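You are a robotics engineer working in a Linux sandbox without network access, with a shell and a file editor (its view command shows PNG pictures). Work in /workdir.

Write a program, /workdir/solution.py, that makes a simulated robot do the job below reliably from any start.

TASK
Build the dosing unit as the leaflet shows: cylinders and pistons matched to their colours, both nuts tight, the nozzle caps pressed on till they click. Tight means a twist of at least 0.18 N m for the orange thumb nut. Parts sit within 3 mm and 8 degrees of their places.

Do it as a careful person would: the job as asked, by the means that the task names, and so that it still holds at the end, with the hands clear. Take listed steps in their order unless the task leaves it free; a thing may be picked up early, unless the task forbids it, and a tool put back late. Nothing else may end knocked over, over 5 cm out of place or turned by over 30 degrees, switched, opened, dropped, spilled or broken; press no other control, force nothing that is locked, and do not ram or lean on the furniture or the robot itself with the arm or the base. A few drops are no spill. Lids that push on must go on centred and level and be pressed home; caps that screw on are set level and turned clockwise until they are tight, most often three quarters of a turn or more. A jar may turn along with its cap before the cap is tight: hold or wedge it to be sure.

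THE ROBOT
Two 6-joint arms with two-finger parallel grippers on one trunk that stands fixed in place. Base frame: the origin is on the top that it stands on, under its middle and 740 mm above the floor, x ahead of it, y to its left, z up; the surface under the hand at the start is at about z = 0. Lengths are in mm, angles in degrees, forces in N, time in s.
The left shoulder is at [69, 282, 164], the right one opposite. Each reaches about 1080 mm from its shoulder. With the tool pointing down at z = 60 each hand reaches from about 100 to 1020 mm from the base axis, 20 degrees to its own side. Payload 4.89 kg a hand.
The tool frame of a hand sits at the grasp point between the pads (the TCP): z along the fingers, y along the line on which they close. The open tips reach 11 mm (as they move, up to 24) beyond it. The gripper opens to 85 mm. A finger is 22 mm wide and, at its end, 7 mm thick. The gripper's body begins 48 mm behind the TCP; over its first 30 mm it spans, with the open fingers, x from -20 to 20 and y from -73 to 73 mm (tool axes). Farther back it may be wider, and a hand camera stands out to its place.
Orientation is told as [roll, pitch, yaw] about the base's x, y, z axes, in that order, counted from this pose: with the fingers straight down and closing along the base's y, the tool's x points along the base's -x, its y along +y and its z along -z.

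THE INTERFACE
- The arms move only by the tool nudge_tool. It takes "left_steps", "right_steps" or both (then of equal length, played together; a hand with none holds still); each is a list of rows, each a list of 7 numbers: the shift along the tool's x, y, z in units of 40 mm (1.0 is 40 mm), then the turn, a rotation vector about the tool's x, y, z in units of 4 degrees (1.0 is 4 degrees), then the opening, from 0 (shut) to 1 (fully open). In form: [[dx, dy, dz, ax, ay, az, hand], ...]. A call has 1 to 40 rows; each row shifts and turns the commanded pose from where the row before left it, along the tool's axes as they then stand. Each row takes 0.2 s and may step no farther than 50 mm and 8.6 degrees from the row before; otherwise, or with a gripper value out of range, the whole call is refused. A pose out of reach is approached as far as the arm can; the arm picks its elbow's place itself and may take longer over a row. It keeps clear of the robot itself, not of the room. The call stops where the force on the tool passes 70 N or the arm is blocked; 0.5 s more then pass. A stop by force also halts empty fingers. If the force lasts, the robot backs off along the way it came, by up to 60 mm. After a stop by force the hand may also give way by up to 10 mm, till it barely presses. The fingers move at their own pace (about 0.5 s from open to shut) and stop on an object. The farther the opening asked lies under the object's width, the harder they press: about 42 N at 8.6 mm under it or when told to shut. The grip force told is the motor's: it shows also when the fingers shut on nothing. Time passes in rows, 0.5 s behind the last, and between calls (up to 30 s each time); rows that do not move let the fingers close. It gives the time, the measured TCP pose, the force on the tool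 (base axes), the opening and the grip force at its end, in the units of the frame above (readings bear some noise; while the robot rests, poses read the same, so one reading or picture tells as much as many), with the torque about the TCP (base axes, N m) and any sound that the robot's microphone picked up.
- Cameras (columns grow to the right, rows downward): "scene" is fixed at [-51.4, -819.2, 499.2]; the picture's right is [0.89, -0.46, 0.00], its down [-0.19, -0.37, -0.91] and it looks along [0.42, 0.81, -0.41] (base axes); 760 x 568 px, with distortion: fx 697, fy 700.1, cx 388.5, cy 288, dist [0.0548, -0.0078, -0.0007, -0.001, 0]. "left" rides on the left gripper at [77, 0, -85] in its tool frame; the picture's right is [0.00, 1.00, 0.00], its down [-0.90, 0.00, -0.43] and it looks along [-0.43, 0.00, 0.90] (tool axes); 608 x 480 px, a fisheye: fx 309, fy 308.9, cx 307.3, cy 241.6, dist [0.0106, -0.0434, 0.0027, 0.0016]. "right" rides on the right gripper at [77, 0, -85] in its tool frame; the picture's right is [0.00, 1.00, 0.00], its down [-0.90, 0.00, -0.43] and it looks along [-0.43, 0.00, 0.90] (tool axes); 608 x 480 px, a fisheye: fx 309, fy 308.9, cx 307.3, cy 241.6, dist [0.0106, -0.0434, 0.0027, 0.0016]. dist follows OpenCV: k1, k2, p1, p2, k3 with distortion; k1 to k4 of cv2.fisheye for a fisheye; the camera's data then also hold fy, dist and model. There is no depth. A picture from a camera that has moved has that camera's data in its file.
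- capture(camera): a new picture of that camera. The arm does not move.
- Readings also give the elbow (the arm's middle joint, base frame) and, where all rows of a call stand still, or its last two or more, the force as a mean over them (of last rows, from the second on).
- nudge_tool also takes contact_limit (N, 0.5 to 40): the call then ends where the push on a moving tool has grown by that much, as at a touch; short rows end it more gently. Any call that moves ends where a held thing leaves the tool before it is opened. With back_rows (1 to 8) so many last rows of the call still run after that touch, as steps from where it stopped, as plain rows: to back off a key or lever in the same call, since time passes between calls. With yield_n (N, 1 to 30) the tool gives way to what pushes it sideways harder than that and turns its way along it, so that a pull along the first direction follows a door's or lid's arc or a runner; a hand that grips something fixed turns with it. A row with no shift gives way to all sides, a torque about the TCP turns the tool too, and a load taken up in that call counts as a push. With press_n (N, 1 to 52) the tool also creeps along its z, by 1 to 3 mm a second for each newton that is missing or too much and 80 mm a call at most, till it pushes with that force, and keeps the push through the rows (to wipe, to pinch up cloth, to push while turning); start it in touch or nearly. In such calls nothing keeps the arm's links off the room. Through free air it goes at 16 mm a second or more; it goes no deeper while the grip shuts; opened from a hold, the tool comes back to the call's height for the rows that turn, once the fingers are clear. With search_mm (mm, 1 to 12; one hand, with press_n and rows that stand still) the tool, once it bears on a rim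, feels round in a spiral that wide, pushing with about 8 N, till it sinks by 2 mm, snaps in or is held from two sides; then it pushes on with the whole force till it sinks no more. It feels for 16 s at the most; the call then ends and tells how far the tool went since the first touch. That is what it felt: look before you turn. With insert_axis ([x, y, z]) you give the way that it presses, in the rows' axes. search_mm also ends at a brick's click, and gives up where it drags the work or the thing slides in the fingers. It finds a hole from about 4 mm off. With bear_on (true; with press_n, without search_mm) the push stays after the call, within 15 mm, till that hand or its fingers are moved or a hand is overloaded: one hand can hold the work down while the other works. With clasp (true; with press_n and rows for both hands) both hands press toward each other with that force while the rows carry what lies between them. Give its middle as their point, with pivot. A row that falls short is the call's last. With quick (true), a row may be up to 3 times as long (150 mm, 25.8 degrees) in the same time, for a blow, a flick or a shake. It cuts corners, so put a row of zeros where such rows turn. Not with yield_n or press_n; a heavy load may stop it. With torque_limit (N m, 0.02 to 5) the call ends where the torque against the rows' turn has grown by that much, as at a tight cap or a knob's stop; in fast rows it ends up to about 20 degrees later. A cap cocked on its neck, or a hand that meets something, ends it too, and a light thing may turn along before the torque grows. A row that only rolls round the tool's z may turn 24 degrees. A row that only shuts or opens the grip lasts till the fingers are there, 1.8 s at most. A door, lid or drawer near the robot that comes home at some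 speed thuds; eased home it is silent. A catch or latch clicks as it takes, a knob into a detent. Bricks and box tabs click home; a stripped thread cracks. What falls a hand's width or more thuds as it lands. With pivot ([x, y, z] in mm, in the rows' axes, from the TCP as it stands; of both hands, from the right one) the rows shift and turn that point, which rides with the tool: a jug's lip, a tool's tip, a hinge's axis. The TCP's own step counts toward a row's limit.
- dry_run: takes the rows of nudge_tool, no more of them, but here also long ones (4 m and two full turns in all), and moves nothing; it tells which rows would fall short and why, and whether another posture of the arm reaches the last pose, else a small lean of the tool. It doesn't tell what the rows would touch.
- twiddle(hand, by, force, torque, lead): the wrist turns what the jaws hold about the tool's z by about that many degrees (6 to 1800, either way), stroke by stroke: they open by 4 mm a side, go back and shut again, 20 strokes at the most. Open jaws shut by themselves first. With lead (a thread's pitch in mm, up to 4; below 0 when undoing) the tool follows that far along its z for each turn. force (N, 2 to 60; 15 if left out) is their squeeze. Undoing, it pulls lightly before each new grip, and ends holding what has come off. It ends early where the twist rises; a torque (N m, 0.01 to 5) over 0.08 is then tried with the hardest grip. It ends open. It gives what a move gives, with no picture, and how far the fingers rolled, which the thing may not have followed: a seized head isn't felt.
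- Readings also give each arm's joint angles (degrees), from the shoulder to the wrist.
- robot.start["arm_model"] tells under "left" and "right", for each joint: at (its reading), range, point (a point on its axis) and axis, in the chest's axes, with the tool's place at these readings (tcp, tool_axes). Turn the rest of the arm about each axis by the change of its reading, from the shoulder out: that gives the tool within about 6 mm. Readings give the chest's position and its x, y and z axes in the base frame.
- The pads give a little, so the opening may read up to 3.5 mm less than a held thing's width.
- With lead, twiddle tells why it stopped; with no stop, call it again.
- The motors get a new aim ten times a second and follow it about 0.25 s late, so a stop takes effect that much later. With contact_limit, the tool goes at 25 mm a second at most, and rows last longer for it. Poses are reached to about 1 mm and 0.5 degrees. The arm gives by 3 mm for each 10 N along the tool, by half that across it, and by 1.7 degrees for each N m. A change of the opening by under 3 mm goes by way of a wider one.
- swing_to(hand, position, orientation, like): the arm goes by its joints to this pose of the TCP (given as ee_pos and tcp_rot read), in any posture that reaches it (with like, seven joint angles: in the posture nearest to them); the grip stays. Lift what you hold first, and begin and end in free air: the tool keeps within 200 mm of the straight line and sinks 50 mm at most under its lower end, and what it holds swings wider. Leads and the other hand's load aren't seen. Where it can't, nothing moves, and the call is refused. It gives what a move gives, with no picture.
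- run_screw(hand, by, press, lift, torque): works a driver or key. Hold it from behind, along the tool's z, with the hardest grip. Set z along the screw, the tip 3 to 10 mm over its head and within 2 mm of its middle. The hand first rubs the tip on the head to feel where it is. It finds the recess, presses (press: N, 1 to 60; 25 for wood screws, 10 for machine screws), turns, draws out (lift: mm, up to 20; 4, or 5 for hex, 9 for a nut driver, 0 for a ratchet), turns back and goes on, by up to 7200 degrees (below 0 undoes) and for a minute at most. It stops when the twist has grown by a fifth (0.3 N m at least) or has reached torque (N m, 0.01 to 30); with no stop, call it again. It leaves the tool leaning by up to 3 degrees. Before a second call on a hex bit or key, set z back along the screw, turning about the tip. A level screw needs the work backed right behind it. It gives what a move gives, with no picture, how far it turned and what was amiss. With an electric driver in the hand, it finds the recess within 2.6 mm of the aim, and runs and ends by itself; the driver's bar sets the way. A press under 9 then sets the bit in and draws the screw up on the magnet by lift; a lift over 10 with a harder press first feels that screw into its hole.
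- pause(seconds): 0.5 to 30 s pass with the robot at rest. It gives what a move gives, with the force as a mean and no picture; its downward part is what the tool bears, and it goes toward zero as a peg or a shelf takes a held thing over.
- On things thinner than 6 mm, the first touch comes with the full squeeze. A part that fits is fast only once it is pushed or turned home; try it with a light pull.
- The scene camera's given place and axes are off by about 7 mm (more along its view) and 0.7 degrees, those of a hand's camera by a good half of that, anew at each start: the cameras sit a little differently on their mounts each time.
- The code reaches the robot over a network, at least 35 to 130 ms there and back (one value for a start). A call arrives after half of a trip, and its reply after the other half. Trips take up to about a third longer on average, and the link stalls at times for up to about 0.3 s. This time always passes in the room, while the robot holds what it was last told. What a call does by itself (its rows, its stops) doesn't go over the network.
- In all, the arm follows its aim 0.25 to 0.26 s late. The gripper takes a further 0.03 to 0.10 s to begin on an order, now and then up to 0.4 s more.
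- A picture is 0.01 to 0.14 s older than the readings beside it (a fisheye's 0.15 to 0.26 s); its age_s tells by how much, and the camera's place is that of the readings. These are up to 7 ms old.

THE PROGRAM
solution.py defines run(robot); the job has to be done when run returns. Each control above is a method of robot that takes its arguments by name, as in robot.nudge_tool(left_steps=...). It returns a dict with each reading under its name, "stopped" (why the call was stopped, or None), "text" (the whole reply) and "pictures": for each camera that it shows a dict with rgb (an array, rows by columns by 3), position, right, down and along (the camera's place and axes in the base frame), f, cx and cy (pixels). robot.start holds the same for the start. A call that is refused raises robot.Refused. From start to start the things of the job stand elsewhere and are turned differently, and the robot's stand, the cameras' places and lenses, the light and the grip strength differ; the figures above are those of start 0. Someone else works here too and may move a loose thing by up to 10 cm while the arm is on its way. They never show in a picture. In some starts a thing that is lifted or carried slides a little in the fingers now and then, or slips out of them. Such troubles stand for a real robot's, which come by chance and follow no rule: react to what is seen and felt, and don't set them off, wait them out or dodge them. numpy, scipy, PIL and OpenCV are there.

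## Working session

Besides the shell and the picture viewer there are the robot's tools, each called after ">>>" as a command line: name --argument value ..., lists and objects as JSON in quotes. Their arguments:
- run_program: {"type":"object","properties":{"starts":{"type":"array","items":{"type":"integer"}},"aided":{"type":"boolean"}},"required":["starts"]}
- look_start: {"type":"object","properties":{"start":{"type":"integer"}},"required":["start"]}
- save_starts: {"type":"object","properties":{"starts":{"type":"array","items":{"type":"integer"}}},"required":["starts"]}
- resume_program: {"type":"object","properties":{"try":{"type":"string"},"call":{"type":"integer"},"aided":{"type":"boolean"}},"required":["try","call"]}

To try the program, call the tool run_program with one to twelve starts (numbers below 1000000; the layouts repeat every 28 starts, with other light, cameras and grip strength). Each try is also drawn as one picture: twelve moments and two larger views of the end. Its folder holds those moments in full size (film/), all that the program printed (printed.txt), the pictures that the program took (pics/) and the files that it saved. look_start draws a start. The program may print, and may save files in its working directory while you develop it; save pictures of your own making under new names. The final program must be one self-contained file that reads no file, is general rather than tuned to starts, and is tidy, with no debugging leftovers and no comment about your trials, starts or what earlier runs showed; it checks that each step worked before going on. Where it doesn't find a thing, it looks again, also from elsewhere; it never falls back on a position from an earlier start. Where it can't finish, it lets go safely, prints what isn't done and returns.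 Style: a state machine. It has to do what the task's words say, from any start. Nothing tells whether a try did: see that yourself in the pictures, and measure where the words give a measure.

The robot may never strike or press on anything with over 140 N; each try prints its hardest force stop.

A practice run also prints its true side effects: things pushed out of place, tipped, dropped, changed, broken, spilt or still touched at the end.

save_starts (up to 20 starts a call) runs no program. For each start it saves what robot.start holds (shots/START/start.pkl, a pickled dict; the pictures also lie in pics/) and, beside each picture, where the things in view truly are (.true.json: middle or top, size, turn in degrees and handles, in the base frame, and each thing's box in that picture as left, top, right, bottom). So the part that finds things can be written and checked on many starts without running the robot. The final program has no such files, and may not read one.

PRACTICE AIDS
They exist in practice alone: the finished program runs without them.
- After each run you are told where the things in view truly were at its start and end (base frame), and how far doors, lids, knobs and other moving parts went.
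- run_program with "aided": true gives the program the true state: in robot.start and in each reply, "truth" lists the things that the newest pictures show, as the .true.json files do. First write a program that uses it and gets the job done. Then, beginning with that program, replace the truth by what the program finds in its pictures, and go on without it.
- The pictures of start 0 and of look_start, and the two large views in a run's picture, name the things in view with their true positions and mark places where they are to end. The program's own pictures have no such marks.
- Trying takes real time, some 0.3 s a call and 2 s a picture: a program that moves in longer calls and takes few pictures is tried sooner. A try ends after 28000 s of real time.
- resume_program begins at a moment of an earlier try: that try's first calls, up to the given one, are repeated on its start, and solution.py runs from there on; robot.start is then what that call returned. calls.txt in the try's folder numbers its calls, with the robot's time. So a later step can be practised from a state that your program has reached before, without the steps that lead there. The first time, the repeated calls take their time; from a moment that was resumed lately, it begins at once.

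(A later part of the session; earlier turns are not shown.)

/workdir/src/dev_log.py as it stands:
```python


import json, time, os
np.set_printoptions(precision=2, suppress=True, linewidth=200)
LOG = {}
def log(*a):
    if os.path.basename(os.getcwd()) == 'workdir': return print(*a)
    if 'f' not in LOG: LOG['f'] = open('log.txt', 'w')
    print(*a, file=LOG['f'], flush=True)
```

```bash
cd /workdir && ls && cat build.py && cat src/m0_geometry.py src/m1_camera.py
```

```text
S.py
build.py
cal007.npy
cal007_0.npy
cal007_10.npy
cal007_m1.npy
cal007_m2.npy
dv.py
geo.py
lay.py
lib0.py
old
pics
runs
shots
solution.py
src
start0
t7.py
t_c.py
t_c2.py
t_d.py
t_f.py
t_h.py
t_h2.py
t_k.py
t_m.py
t_s.py
util.py
v
import sys,glob,re
mods=sorted(glob.glob('src/m*.py'))
def text(extra=(),dev=True):
    s=''.join(open(f).read() for f in mods+list(extra))
    if not dev: s=''.join(l for l in s.splitlines(True) if '# DEV' not in l)
    return s
if __name__=='__main__':
    a=sys.argv[1:]
    if a and a[0]=='final': open('solution.py','w').write(text(dev=False))
    elif a and a[0]=='lib': open('S.py','w').write(text(['src/dev_log.py']))
    else: open('solution.py','w').write(text(['src/dev_log.py']+a))
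"""Builds the dosing unit: cylinders, pistons, drive bar, thumb nuts, nozzles and caps.

Lengths are in mm and angles in degrees. A pose is a 4 x 4 matrix in the robot's base frame.
"""
import functools
import itertools

import cv2
import numpy as np
from scipy import ndimage
from scipy.optimize import least_squares
from scipy.spatial.transform import Rotation

# ---------------------------------------------------------------- geometry

X, Y, Z = np.eye(3)
TOOL_DOWN = np.diag([-1.0, 1.0, -1.0])


def norm(v):
    return np.linalg.norm(v, axis=-1)


def unit(v):
    return v / np.maximum(norm(v), 1e-9)[..., None]


def heading(angle):
    """The level direction at this angle from the base's x."""
    return np.array([np.cos(np.radians(angle)), np.sin(np.radians(angle)), 0.0])


def bearing(v):
    return float(np.degrees(np.arctan2(v[1], v[0])))


def angle_between(a, b):
    return float(np.degrees(np.arccos(np.clip(unit(a) @ unit(b), -1, 1))))


def rotation(vector):
    return cv2.Rodrigues(np.radians(np.asarray(vector, float)))[0]


def rotation_vector(matrix):
    return Rotation.from_matrix(matrix).as_rotvec(degrees=True)


def pose(place=(0, 0, 0), axes=np.eye(3)):
    result = np.eye(4)
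    result[:3, :3], result[:3, 3] = axes, place
    return result


def inverse(frame):
    return pose(-frame[:3, :3].T @ frame[:3, 3], frame[:3, :3].T)


def carry(frame, points):
    """Points given in a frame, told in that frame's parent."""
    return np.asarray(points, float) @ frame[:3, :3].T + frame[:3, 3]


def shifted(frame, by):
    return pose(frame[:3, 3] + by, frame[:3, :3])


def pointing_down(place, yaw):
    """The tool pose with the fingers straight down and the camera looking along yaw."""
    return pose(place, rotation(Z * yaw) @ TOOL_DOWN)


def across(axis):
    """Two directions square to an axis and to each other."""
    first = unit(np.cross(axis, X if abs(axis[2]) > 0.7 else Z))
    return first, np.cross(axis, first)


def circle(centre, axis, radius, count=36):
    """Points on a circle, and the outward direction at each."""
    first, second = across(axis)
    turn = (np.arange(count)[:, None] + 0.5) * 2 * np.pi / count
    outward = np.cos(turn) * first + np.sin(turn) * second
    return centre + radius * outward, outward


def lattice(*ranges):
    return np.stack(np.meshgrid(*ranges, indexing='ij'), -1).reshape(-1, len(ranges))


# ---------------------------------------------------------------- the arms' build

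ARM_FOOT = np.array([60.0, -420.0, 164.0])  # of the right arm; the left is its mirror image
UPPER_ARM, FOREARM, WRIST_DROP, WRIST_SIDE, TOOL_LENGTH = 425.0, 392.0, 100.0, 134.0, 242.0
JOINT_LOW = np.array([-165, -90, 12, -60, 14, -171])
JOINT_HIGH = np.array([165, 107, 159, 268, 164, 171])
MIRROR = {'right': np.eye(4), 'left': np.diag([1.0, -1.0, 1.0, 1.0])}
FLANGE = np.array([[-1.0, 0, 0], [0, 0, 1], [0, 1, 0]])


def link_frames(joints):
    """Frames of the right arm at its shoulder, elbow, first wrist joint and tool."""
    swing = rotation(Z * joints[0])
    upper = swing @ rotation(Y * joints[1])
    fore = upper @ rotation(Y * joints[2])
    wrist = fore @ rotation(-Y * joints[3])
    tool = wrist @ rotation(-X * joints[4]) @ rotation(Y * joints[5]) @ FLANGE
    elbow = ARM_FOOT + UPPER_ARM * upper[:, 2]
    hand = elbow + FOREARM * fore[:, 2]
    tcp = hand + wrist @ [WRIST_DROP, WRIST_SIDE, 0] + TOOL_LENGTH * tool[:, 2]
    return pose(ARM_FOOT, upper), pose(elbow, fore), pose(hand, wrist), pose(tcp, tool)


def tool_pose(side, joints):
    return MIRROR[side] @ link_frames(joints)[3] @ MIRROR[side]


def solve_joints(side, tool):
    """The joint angles, elbow up, that give this tool pose; None if out of reach."""
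    tool = MIRROR[side] @ tool @ MIRROR[side]
    wrist = tool[:3, 3] - TOOL_LENGTH * tool[:3, 2] - ARM_FOOT
    if norm(wrist[:2]) < WRIST_SIDE + 25:
        return None
    swing = np.arctan2(wrist[1], wrist[0]) - np.arcsin(WRIST_SIDE / norm(wrist[:2]))
    back = rotation(-Z * np.degrees(swing))
    axes = back @ tool[:3, :3]
    pitch = np.arctan2(-axes[0, 2], -axes[2, 2])
    drop = np.array([np.cos(pitch), 0, -np.sin(pitch)])
    out, _, up = back @ wrist - WRIST_DROP * drop
    bend = (out ** 2 + up ** 2 - UPPER_ARM ** 2 - FOREARM ** 2) / (2 * UPPER_ARM * FOREARM)
    if abs(bend) > 1:
        return None
    elbow = np.arccos(bend)
    lift = np.arctan2(out, up) - np.arctan2(FOREARM * np.sin(elbow), UPPER_ARM + FOREARM * bend)
    joints = np.degrees([swing, lift, elbow, lift + elbow - pitch,
                         np.arccos(np.clip(axes[1, 2], -1, 1)),
                         np.arctan2(drop @ axes[:, 1], -drop @ axes[:, 0])])
    return joints if (joints > JOINT_LOW).all() and (joints < JOINT_HIGH).all() else None


def finger_reach(gap):
    """How far the fingertips reach beyond the TCP."""
    return np.sqrt(57.0 ** 2 - (gap / 2 - 6.5) ** 2) - 33.0


def beads(start, end, radius, count):
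    return np.c_[np.linspace(start, end, count), np.full(count, float(radius))]


@functools.lru_cache(None)
def finger_spheres(gap):
    """The fingers and their links as spheres (x, y, z, radius) in the tool's frame."""
    pad, tip = gap / 2, finger_reach(gap)
    elbow = np.interp(gap, [0, 25, 47, 85], [58, 62, 64, 65]), np.interp(gap, [0, 25, 47, 85], [-62, -70, -75, -89])
    rows = [beads((x, pad + 0.7, tip - 0.7), (x, pad + 6.3, tip - 0.7), 0.7, 2) for x in (-10, 10)]
    for x in (-7.5, -2.5, 2.5, 7.5):
        rows.append(beads((x, pad + 3.5, tip - 3.5), (x, pad + 3.5, tip - 36), 3.6, 8))
        rows.append(beads((0.85 * x, pad + 10, tip - 8.5), (0.85 * x, pad + 10, tip - 36), 3.6, 7))
    for x in (-9, 0, 9):
        rows.append(beads((x, pad + 8, tip - 43), (x, pad + 27, tip - 48), 8, 4))
        rows.append(beads((x, pad + 27, tip - 48), (x, *elbow), 8, 7)[1:])
    for x in (-13, 0, 13):
        rows.append(beads((x, pad + 7, tip - 50), (x, 13, -78), 8, 6))
    finger = np.concatenate(rows)
    return np.r_[finger, finger * [1, -1, 1, 1]]


PALM = np.concatenate([beads((0, -8, -68), (0, 8, -68), 22, 2), beads((0, -21, -86), (0, 21, -86), 23, 3)])
HAND_BODY = np.concatenate([
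    PALM, np.c_[circle(-113 * Z, Z, 25, 8)[0], np.full(8, 17.0)],
    beads((0, 0, -138), (0, 0, -262), 46, 6),
    beads((-43, -7, -96), (-43, 7, -96), 20, 2), beads((-43, -7, -113), (-43, 7, -113), 20, 2),
    beads((77, -10, -99), (77, 10, -99), 20, 2), beads((88, -10, -94), (88, 10, -94), 20, 2),
    beads((45, 0, -121), (60, 0, -114), 12, 2)])
LINKS = (np.concatenate([beads((0, 60, 0), (0, 150, 0), 68, 3), beads((0, 138, 60), (0, 138, 370), 56, 7),
                         beads((0, -10, UPPER_ARM), (0, 150, UPPER_ARM), 70, 4)]),
         beads((0, 7, 60), (0, 7, FOREARM - 40), 50, 8),
         np.concatenate([beads((0, -20, 0), (0, WRIST_SIDE, 0), 52, 5),
                         beads((-20, WRIST_SIDE, 0), (WRIST_DROP, WRIST_SIDE, 0), 52, 4)]))


def carry_spheres(frame, spheres):
    return np.c_[carry(frame, spheres[:, :3]), spheres[:, 3]]


def link_spheres(side, joints):
    """An arm from its shoulder to its wrist as spheres in the base frame, shoulder first."""
    return np.concatenate([carry_spheres(MIRROR[side] @ frame, link) for frame, link in zip(link_frames(joints), LINKS)])


# ---------------------------------------------------------------- cameras

CAMERA_MOUNT = pose([77.0, 0.0, -85.0], rotation(-Y * 25.5) @ rotation(Z * 90))
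MAT, GREY, DARK, YELLOW, GREEN, RED, ORANGE, PURPLE, OTHER, HIDDEN = range(10)
COLOUR_NAMES = {YELLOW: 'yellow', GREEN: 'green', RED: 'red'}
MAT_TINT = np.array([0.78, 1.0, 1.19])
IMAGE_CIRCLE, PALM_ROW = 308, 410  # pixels: beyond these a picture shows nothing of the room


class Eye:
    """A hand camera: how it sits on its mount, and how it renders colour."""

    def __init__(self):
        self.correction = np.zeros(6)
        self.offsets = []
        self.mat_tint = None

    @property
    def mount(self):
        return CAMERA_MOUNT @ pose(self.correction[:3], rotation(self.correction[3:]))

    def balance(self, rgb):
        """The picture with colour cast and exposure taken out; the blue mat is the reference."""
        sample = rgb[:280:3, ::3].reshape(-1, 3).astype(float) + 1
        sample = sample[(sample[:, 1] > 40) & (sample.max(1) < 254)]
        tints = np.log(sample / sample[:, 1:2])
        if self.mat_tint is None:
            counts, reds, blues = np.histogram2d(tints[:, 0], tints[:, 2], 80, [(-1, 1), (-1, 1)])
            counts = ndimage.gaussian_filter(counts, 1)
            peaks = np.argwhere((counts == ndimage.maximum_filter(counts, 5)) & (counts > 0.3 * counts.max()))
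            red, blue = max(peaks, key=lambda peak: peak[1] - peak[0])
            self.mat_tint = np.median(tints[norm(tints - [reds[red], 0, blues[blue]]) < 0.1], axis=0)
        on_mat = norm(tints - self.mat_tint) < 0.1
        level = np.median(sample[on_mat, 1]) if on_mat.mean() > 0.05 else 120
        return rgb * (MAT_TINT / np.exp(self.mat_tint) * 120 / level).astype(np.float32)


class View:
    """One picture of a hand camera, with the place it was taken from."""

    def __init__(self, eye, picture, tool_reading, gap):
        self.eye, self.gap = eye, gap
        self.focal = np.array([picture['f'], picture['fy']])
        self.middle = np.array([picture['cx'], picture['cy']])
        self.dist = picture['dist']
        axes = np.transpose([picture['right'], picture['down'], picture['along']])
        stated = pose(picture['position'], Rotation.from_matrix(axes).as_matrix())
        self.stated_tool = stated @ inverse(CAMERA_MOUNT)
        turn = rotation_vector(tool_reading[:3, :3] @ self.stated_tool[:3, :3].T)
        eye.offsets.append(np.r_[tool_reading[:3, 3] - self.stated_tool[:3, 3], turn])
        self.image = cv2.GaussianBlur(eye.balance(picture['rgb']), (0, 0), 0.6)
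        self.labels = self.classify()
        self.slim = self.girth = None
        self.update()

    def update(self):
        """Takes over the eye's present calibration."""
        offset = np.median(self.eye.offsets, axis=0)
        self.tool = pose(self.stated_tool[:3, 3] + offset[:3],
                         rotation(offset[3:]) @ self.stated_tool[:3, :3])
        self.frame = self.tool @ self.eye.mount
        self.fingers = self.cover(carry_spheres(self.tool, finger_spheres(round(self.gap))))

    @property
    def origin(self):
        return self.frame[:3, 3]

    def lens_gain(self, off_axis):
        return 1 + sum(k * off_axis ** (2 * n + 2) for n, k in enumerate(self.dist))

    def project(self, points):
        local = (np.asarray(points, float) - self.origin) @ self.frame[:3, :3]
        out = np.hypot(local[..., 0], local[..., 1]) + 1e-9
        off_axis = np.minimum(np.arctan2(out, local[..., 2]), 1.4)
        scale = off_axis * self.lens_gain(off_axis) / out
        return local[..., :2] * scale[..., None] * self.focal + self.middle

    def rays(self, pixels):
        flat = (np.asarray(pixels, float) - self.middle) / self.focal
        out = norm(flat) + 1e-9
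        off_axis = out
        for _ in range(6):
            off_axis = out / self.lens_gain(off_axis)
        local = np.concatenate([flat * (np.sin(off_axis) / out)[..., None],
                                np.cos(off_axis)[..., None]], -1)
        return local @ self.frame[:3, :3].T

    def at_height(self, pixels, height):
        rays = self.rays(pixels)
        return self.origin + rays * ((height - self.origin[2]) / np.minimum(rays[..., 2:], -0.02))

    def labels_at(self, points, labels=None):
        """The label that each point shows with; HIDDEN if a finger is in the way."""
        pixels = np.rint(self.project(points)).astype(int)
        rows, columns = self.labels.shape
        where = np.clip(pixels[..., 1], 0, rows - 1), np.clip(pixels[..., 0], 0, columns - 1)
        beside = np.abs((points - self.tool[:3, 3]) @ self.tool[:3, 1]) > self.gap / 2 + 1
        return np.where(self.fingers[where] & beside, HIDDEN, (self.labels if labels is None else labels)[where])

    def cover(self, spheres):
        """The pixels that some spheres cover."""
        mask = np.zeros(self.labels.shape, np.uint8)
        sizes = self.focal[0] * np.arcsin(np.minimum(spheres[:, 3] / norm(spheres[:, :3] - self.origin), 0.9))
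        for pixel, size in zip(self.project(spheres[:, :3]), sizes):
            cv2.circle(mask, (int(round(pixel[0])), int(round(pixel[1]))), int(size + 2.5), 1, -1)
        return mask > 0

    def classify(self):
        """Gives each pixel the label of its colour."""
        hue, saturation, value = cv2.split(cv2.cvtColor(self.image, cv2.COLOR_RGB2HSV))
        labels = np.full(hue.shape, GREY, np.uint8)
        labels[value < 55] = DARK
        labels[(hue > 190) & (hue < 232) & (saturation > 0.19) & (value > 35)] = MAT
        labels[(hue > 190) & (hue < 232) & (saturation > 0.58) & (value > 35)] = OTHER
        vivid = (saturation > 0.3) & (value > 28)
        for label, low, high in ((RED, 0, 9), (ORANGE, 9, 33), (YELLOW, 33, 70), (GREEN, 90, 175),
                                 (PURPLE, 236, 305), (RED, 330, 361)):
            labels[vivid & (hue >= low) & (hue < high)] = label
        rows, columns = np.indices(labels.shape)
        labels[(np.hypot(columns - self.middle[0], rows - self.middle[1]) > IMAGE_CIRCLE) | (rows > PALM_ROW)] = HIDDEN
        labels[[0, -1]] = labels[:, [0, -1]] = HIDDEN
        return labels
```

```bash
cd /workdir && cat src/m2_edges.py src/m3_shapes.py
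```

```text
# ---------------------------------------------------------------- fitting models to edges

def snap_to_edges(view, points, tangents, reach):
    """Finds the picture's edge within reach pixels across each point of a model's outline.

    Gives the edges' pixels, the directions across them and a weight for each.
    """
    pixels = view.project(points)
    along = unit(view.project(points + 0.1 * tangents) - pixels)
    normals = np.stack([-along[:, 1], along[:, 0]], 1)
    steps = np.arange(-reach - 1, reach + 1.01, 0.25)
    strips = (pixels[:, None] + steps[:, None] * normals[:, None]).astype(np.float32)
    shades = cv2.remap(view.image, strips[..., 0], strips[..., 1], cv2.INTER_CUBIC,
                       borderMode=cv2.BORDER_REPLICATE)
    slope = norm(shades[:, 4:] - shades[:, :-4]) / np.sqrt(shades.mean((1, 2)).clip(0) + 5)[:, None]
    steps = steps[3:-3]
    before, here, after = slope[:, :-2], slope[:, 1:-1], slope[:, 2:]
    peaks = np.sqrt(here) * (here >= before) * (here >= after) * np.exp(-0.7 * (steps / reach) ** 2)
    best = np.arange(len(points)), peaks.argmax(1)
    bend = np.minimum(before[best] - 2 * here[best] + after[best], -1e-6)
    offsets = steps[best[1]] + 0.125 * np.clip((before[best] - after[best]) / bend, -2, 2)
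    weights = np.clip(here[best] / 0.9 - 0.2, 0, 1) * (peaks[best] > 0)
    weights *= view.labels_at(points) != HIDDEN
    return pixels + offsets[:, None] * normals, normals, weights


def fit_edges(views, outline, locate, start, doubt, reaches):
    """Adjusts some numbers till a rigid model's outline lies on the edges in the views.

    outline(view, frame) gives the points and tangents that show, in the model's frame, and
    locate(numbers) gives that frame. doubt tells how far each number may stray from its start.
    Gives the numbers, and the share of the outline that found its edge.
    """
    start = np.asarray(start, float)
    numbers, share = start, 0.0
    for reach in reaches:
        frame, found = locate(numbers), []
        for view in views:
            points, tangents = outline(view, frame)
            shown = view.labels_at(carry(frame, points)) != HIDDEN
            if shown.any():
                edges = snap_to_edges(view, carry(frame, points[shown]), tangents[shown] @ frame[:3, :3].T, reach)
                found.append((view, points[shown], *edges))
        if not found:
            break

        def misses(trial):
            frame = locate(trial)
            return np.concatenate([((view.project(carry(frame, points)) - edges) * normals).sum(1)
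                                   for view, points, edges, normals, _ in found])

        weights = np.concatenate([item[-1] for item in found])
        slack = max(0.5, reach / 4)

        def residuals(trial):
            miss = misses(trial) / slack
            return np.r_[np.sign(miss) * np.sqrt(weights * np.log1p(miss ** 2)), (trial - start) / doubt]

        numbers = least_squares(residuals, numbers, x_scale=np.minimum(doubt, 3), diff_step=None,
                                xtol=1e-4, max_nfev=15).x
        share = float(np.mean((np.abs(misses(numbers)) < 0.8) * (weights > 0.15)))
    return numbers, share


# ---------------------------------------------------------------- the unit's base

PITCH, PLATE_TOP, RING_RADIUS = 54.0, 28.2, 23.25
POST_Y, POST_TOP, STUD_TOP = 98.0, 87.0, 104.0
RAIL_X, RAIL_TOP, RAIL_MOUTH = -68.0, 66.0, 3.7


def level_frame(x, y, z, yaw):
    return pose((x, y, z), rotation(Z * yaw))


def ring_outline(view, frame):
    rims = [circle(np.array([0, slot * PITCH, PLATE_TOP]), Z, RING_RADIUS) for slot in (-1, 0, 1)]
    points, outward = (np.concatenate(part) for part in zip(*rims))
    painted = np.isin(view.labels_at(carry(frame, points - 3 * outward)), list(COLOUR_NAMES))
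    return points[painted], np.cross(Z, outward[painted])


def find_rings(view):
    """The base's x, y, z and yaw and each colour's slot, if its three rings show in the view."""
    xs, ys = np.arange(120, 760, 2.0), np.arange(-440, 440, 2.0)
    cells = lattice(xs, ys, [PLATE_TOP])
    labels = view.labels_at(cells).reshape(len(xs), len(ys))
    radius = 2 * np.hypot(*np.mgrid[-14:15, -14:15])
    ring = (radius > 17.5) & (radius < 23)
    beside = (radius < 15) | ((radius > 25) & (radius < 28))
    pattern = ring / ring.sum() - beside / beside.sum()
    centres = {}
    for colour in COLOUR_NAMES:
        match = cv2.filter2D((labels == colour).astype(np.float32), -1, pattern)
        if match.max() < 0.45:
            return None
        centres[colour] = cells[match.argmax()]
    first, middle, last = sorted(centres, key=lambda colour: centres[colour][1])
    step = (centres[last] - centres[first]) / 2
    if abs(norm(step) - PITCH) > 5 or norm(centres[first] + step - centres[middle]) > 5:
        return None
    return np.r_[centres[middle][:2], 0, bearing(step) - 90], {first: -1, middle: 0, last: 1}


def calibrate(eye, views):
    """Finds how a camera sits on its mount from its views of the rings.

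    Gives the base's frame as this arm sees it and each colour's slot, or None.
    """
    edges, slots, start = [], None, None
    for view in views:
        view.update()
        rings = find_rings(view)
        if rings is None:
            continue
        start, slots = rings
        numbers, share = fit_edges([view], ring_outline, lambda n: level_frame(*n), start, [20, 20, 20, 5], (4, 2))
        frame = level_frame(*numbers)
        points, tangents = ring_outline(view, frame)
        if share > 0.6 and len(points) > 50:
            edges.append((view, points, *snap_to_edges(view, carry(frame, points), tangents @ frame[:3, :3].T, 1.5)))
    if len(edges) < 4:
        return None

    def residuals(numbers):
        eye.correction, (x, y, yaw, swell) = numbers[:6], numbers[6:]
        misses = []
        for view, points, pixels, normals, weights in edges:
            view.frame = view.tool @ eye.mount
            miss = view.project(carry(level_frame(x, y, 0, yaw), points)) - pixels
            misses.append(((miss * normals).sum(1) + swell) * weights)
        return np.concatenate(misses)

    numbers = least_squares(residuals, np.r_[eye.correction, start[[0, 1, 3]], 0]).x
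    fit = least_squares(residuals, numbers, loss='soft_l1', f_scale=0.3)
    spread = np.median(np.abs(residuals(fit.x)))
    print(len(edges), fit.x, spread)  # DEV
    return (level_frame(*fit.x[6:8], 0, fit.x[8]), slots) if spread < 0.5 else None


# ---------------------------------------------------------------- the parts' shapes

PAINT, OUTSIDE = 10, 11  # in a shape's portrait: its own colour, and what lies round it


def axial_frame(foot, axis):
    return pose(foot, np.transpose([*across(unit(axis)), unit(axis)]))


def box(frame, low, high):
    """A solid: its frame at its middle, its half sizes, and whether it is round."""
    low, high = np.array(low, float), np.array(high, float)
    return frame @ pose((low + high) / 2), (high - low) / 2, False


def pillar(frame, x, y, low, high, radius):
    return frame @ pose((x, y, (low + high) / 2)), np.array([radius, radius, (high - low) / 2]), True


class Solids:
    """Boxes and cylinders to keep clear of."""

    def __init__(self, solids):
        frames, self.halves, self.round = (np.array(column) for column in zip(*solids))
        self.middles, self.axes = frames[:, None, :3, 3], frames[:, :3, :3]

    def distances(self, points, which=slice(None)):
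        local = np.abs((points - self.middles[which]) @ self.axes[which])
        is_round = self.round[which, None]
        local[..., 0] = np.where(is_round, np.hypot(local[..., 0], local[..., 1]), local[..., 0])
        beyond = local - self.halves[which, None]
        beyond[..., 1] = np.where(is_round, -1e3, beyond[..., 1])
        return np.sqrt((np.maximum(beyond, 0) ** 2).sum(-1)) + np.minimum(beyond.max(-1), 0)

    def clearance(self, spheres, enough=20.0):
        """The smallest gap between some spheres and the solids, up to a gap that is enough."""
        middle = spheres[:, :3].mean(0)
        size = (norm(spheres[:, :3] - middle) + spheres[:, 3]).max()
        near = self.distances(middle[None])[:, 0] < size + enough
        return min(enough, (self.distances(spheres[:, :3], near) - spheres[:, 3]).min()) if near.any() else enough

    def hide(self, point, eye):
        """Whether a solid stands between a point and an eye."""
        line = point + unit(eye - point) * np.arange(6, norm(eye - point) - 10, 7)[:, None]
        return self.distances(line).min() < 0


class Shape:
    """A round part as a stack of discs (from, to, radius, label), counted from its lower end."""

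    def __init__(self, name, discs, key, lying, face_rings=()):
        self.name, self.discs, self.face_rings = name, np.array(discs, float), face_rings
        self.length = self.discs[-1, 1]
        low, high, self.radius, _ = self.discs[key]
        self.key_height = (low + high) / 2  # the middle of the disc that it is known and held by
        self.lying = lying  # how steeply its axis rises when it lies on its side
        self.portraits = [np.array(part) for part in zip(*map(self.portrait, range(0, 181, 10)))]
        self.spheres = np.concatenate([beads(Z * (low + inset), Z * (high - inset), 1.25 * radius, 4)
                                       for low, high, radius, _ in self.discs if high - low > 2
                                       for inset in [min(0.7 * radius, (high - low) / 2)]])

    def solids(self, frame):
        return [pillar(frame, 0, 0, low, high, radius) for low, high, radius, _ in self.discs if high - low > 2]

    def cast(self, starts, ways, shrink=0.0):
        """How far each ray goes to the shape's skin (inf if it misses), and the disc it meets."""
        low, high, radius = (self.discs[:, k, None] for k in range(3))
        square = (ways[:, :2] ** 2).sum(1) + 1e-12
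        nearest = -(starts[:, :2] * ways[:, :2]).sum(1) / square
        room = nearest ** 2 - ((starts[:, :2] ** 2).sum(1) - (radius - shrink) ** 2) / square
        half = np.sqrt(np.maximum(room, 0))
        rise = np.where(np.abs(ways[:, 2]) < 1e-9, 1e-9, ways[:, 2])
        ends = (low + shrink - starts[:, 2]) / rise, (high - shrink - starts[:, 2]) / rise
        enter = np.maximum(nearest - half, np.minimum(*ends))
        leave = np.minimum(nearest + half, np.maximum(*ends))
        enter = np.where((room > 0) & (enter < leave) & (leave > 0), enter, np.inf)
        return enter.min(0), enter.argmin(0)

    def portrait(self, angle):
        """Points that show from this angle to the axis, and the labels that they should bear."""
        toward = rotation(Y * angle) @ Z
        side = np.arange(-45, 45.1, 0.5)
        grid = lattice(side, side)
        starts = Z * self.length / 2 + grid @ [Y, np.cross(toward, Y)] + 100 * toward
        depth, disc = self.cast(starts, np.tile(-toward, (len(starts), 1)))
        hit = np.isfinite(depth).reshape(len(side), -1)
        gap, nearest = ndimage.distance_transform_edt(~hit, 0.5, return_indices=True)
        depth = depth.reshape(hit.shape)[tuple(nearest)].ravel()
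        points = starts - depth[:, None] * toward
        labels = self.discs[disc, 3].astype(int)
        for height, radius, label in self.face_rings:
            labels[(np.abs(points[:, 2] - height) < 0.01) & (norm(points[:, :2]) < radius)] = label
        labels[~hit.ravel()] = OUTSIDE
        inside = np.flatnonzero(ndimage.binary_erosion(hit))
        weight = 1 / np.sqrt(np.bincount(disc[inside])[disc[inside]])
        picks = np.searchsorted(np.cumsum(weight) / weight.sum(), (np.arange(64) + 0.5) / 64)
        outside = np.flatnonzero((gap > 1.5) & (gap < 3.6))
        chosen = np.r_[inside[picks], outside[np.linspace(0, len(outside) - 1, 40).astype(int)]]
        return points[chosen] - Z * self.key_height, labels[chosen]

    def outline(self, view, frame):
        """The rims and sides that show in a view, as points and tangents in the shape's frame."""
        eye = carry(inverse(frame), view.origin)
        rims = {(height, radius) for low, high, radius, _ in self.discs for height in (low, high)}
        points, tangents = [], []
        for height, radius in sorted(rims) + [ring[:2] for ring in self.face_rings]:
            rim, outward = circle(Z * height, Z, radius, int(8 + 2 * radius))
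            points.append(rim)
            tangents.append(np.cross(Z, outward))
        for low, high, radius, _ in self.discs:
            if norm(eye[:2]) > 1.5 * radius:
                graze = np.degrees(np.arccos(radius / norm(eye[:2])))
                heights = np.arange(low + 1.5, high - 1, 2.0)[:, None]
                for turn in (graze, -graze):
                    points.append(radius * heading(bearing(eye) + turn) + heights * Z)
                    tangents.append(np.tile(Z, (len(heights), 1)))
        points, tangents = np.concatenate(points), np.concatenate(tangents)
        shows = np.isinf(self.cast(points, unit(eye - points), 0.1)[0])
        return points[shows], tangents[shows]

    def rest_height(self, axes):
        """The height of the key point over a floor that the shape touches."""
        rise = axes[..., 2, None]
        ends = self.discs[:, :2].ravel() - self.key_height
        return (np.repeat(self.discs[:, 2], 2) * np.sqrt(np.clip(1 - rise ** 2, 0, 1)) - ends * rise).max(-1)


CYLINDER = Shape('cylinder', [(0, 1.5, 13.5, GREY), (1.5, 28.3, 14.9, GREY), (28.3, 50, 14.9, PAINT),
                              (50, 55.8, 14.9, GREY)], 2, 0, [(55.8, 6.5, GREY)])
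PISTON = Shape('piston', [(0, 1.5, 4.5, GREY), (1.5, 47, 5.9, GREY), (47, 64.2, 10.9, PAINT), (64.2, 70.3, 3.5, GREY)],
               2, 6.2)
NUT = Shape('nut', [(0, 5.6, 8, GREY), (5.6, 17.8, 13.3, PAINT)], 1, 0, [(17.8, 8.1, GREY), (17.8, 3.1, GREY)])
NOZZLE = Shape('nozzle', [(0, 34, 2, GREY), (34, 50, 7.9, GREY), (50, 59, 3.9, GREY)], 1, 0)
CAP = Shape('cap', [(0, 0.8, 7, PAINT), (0.8, 14.8, 7.8, PAINT), (14.8, 16, 6.4, PAINT)], 1, 0, [(0, 4, DARK)])


class BarShape:
    """The drive bar: it lies along its frame's y, with its underside at z = 0."""

    name, half_length, radius, length, key_height = 'bar', 112.0, 13.0, 8.0, 4.0
    holes = [(-POST_Y, 4.2), (-PITCH, 6.0), (0.0, 6.0), (PITCH, 6.0), (POST_Y, 4.2)]
    spheres = np.concatenate([beads((x, -107, 4), (x, 107, 4), 7, 23) for x in (-7, 7)])

    def solids(self, frame):
        return [box(frame, (-self.radius, -self.half_length, 0), (self.radius, self.half_length, self.length))]

    def outline(self, view, frame):
        eye = carry(inverse(frame), view.origin)
        points, tangents = [], []
        for outward, along, half, span in ((X, Y, self.radius, 105), (Y, X, self.half_length, 9)):
            steps = np.linspace(-span, span, max(12, span // 3))[:, None]
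            for side in (outward, -outward):
                height = 0.3 if eye @ side > half else self.length - 0.3
                points.append(side * half + steps * along + height * Z)
                tangents.append(np.tile(along, (len(steps), 1)))
        for y, radius in self.holes:
            rim, outward = circle(np.array([0, y, self.length]), Z, radius, 16)
            points.append(rim)
            tangents.append(np.cross(Z, outward))
        return np.concatenate(points), np.concatenate(tangents)


BAR = BarShape()


class Part:
    """A part of the unit. Its frame is None while nobody knows where it is."""

    def __init__(self, shape, colour, frame=None):
        self.shape, self.colour, self.frame = shape, colour, frame
        self.seated = False

    @property
    def axis(self):
        return self.frame[:3, 2]

    @property
    def key(self):
        return carry(self.frame, Z * self.shape.key_height)

    @property
    def solids(self):
        return [] if self.frame is None else self.shape.solids(self.frame)
```

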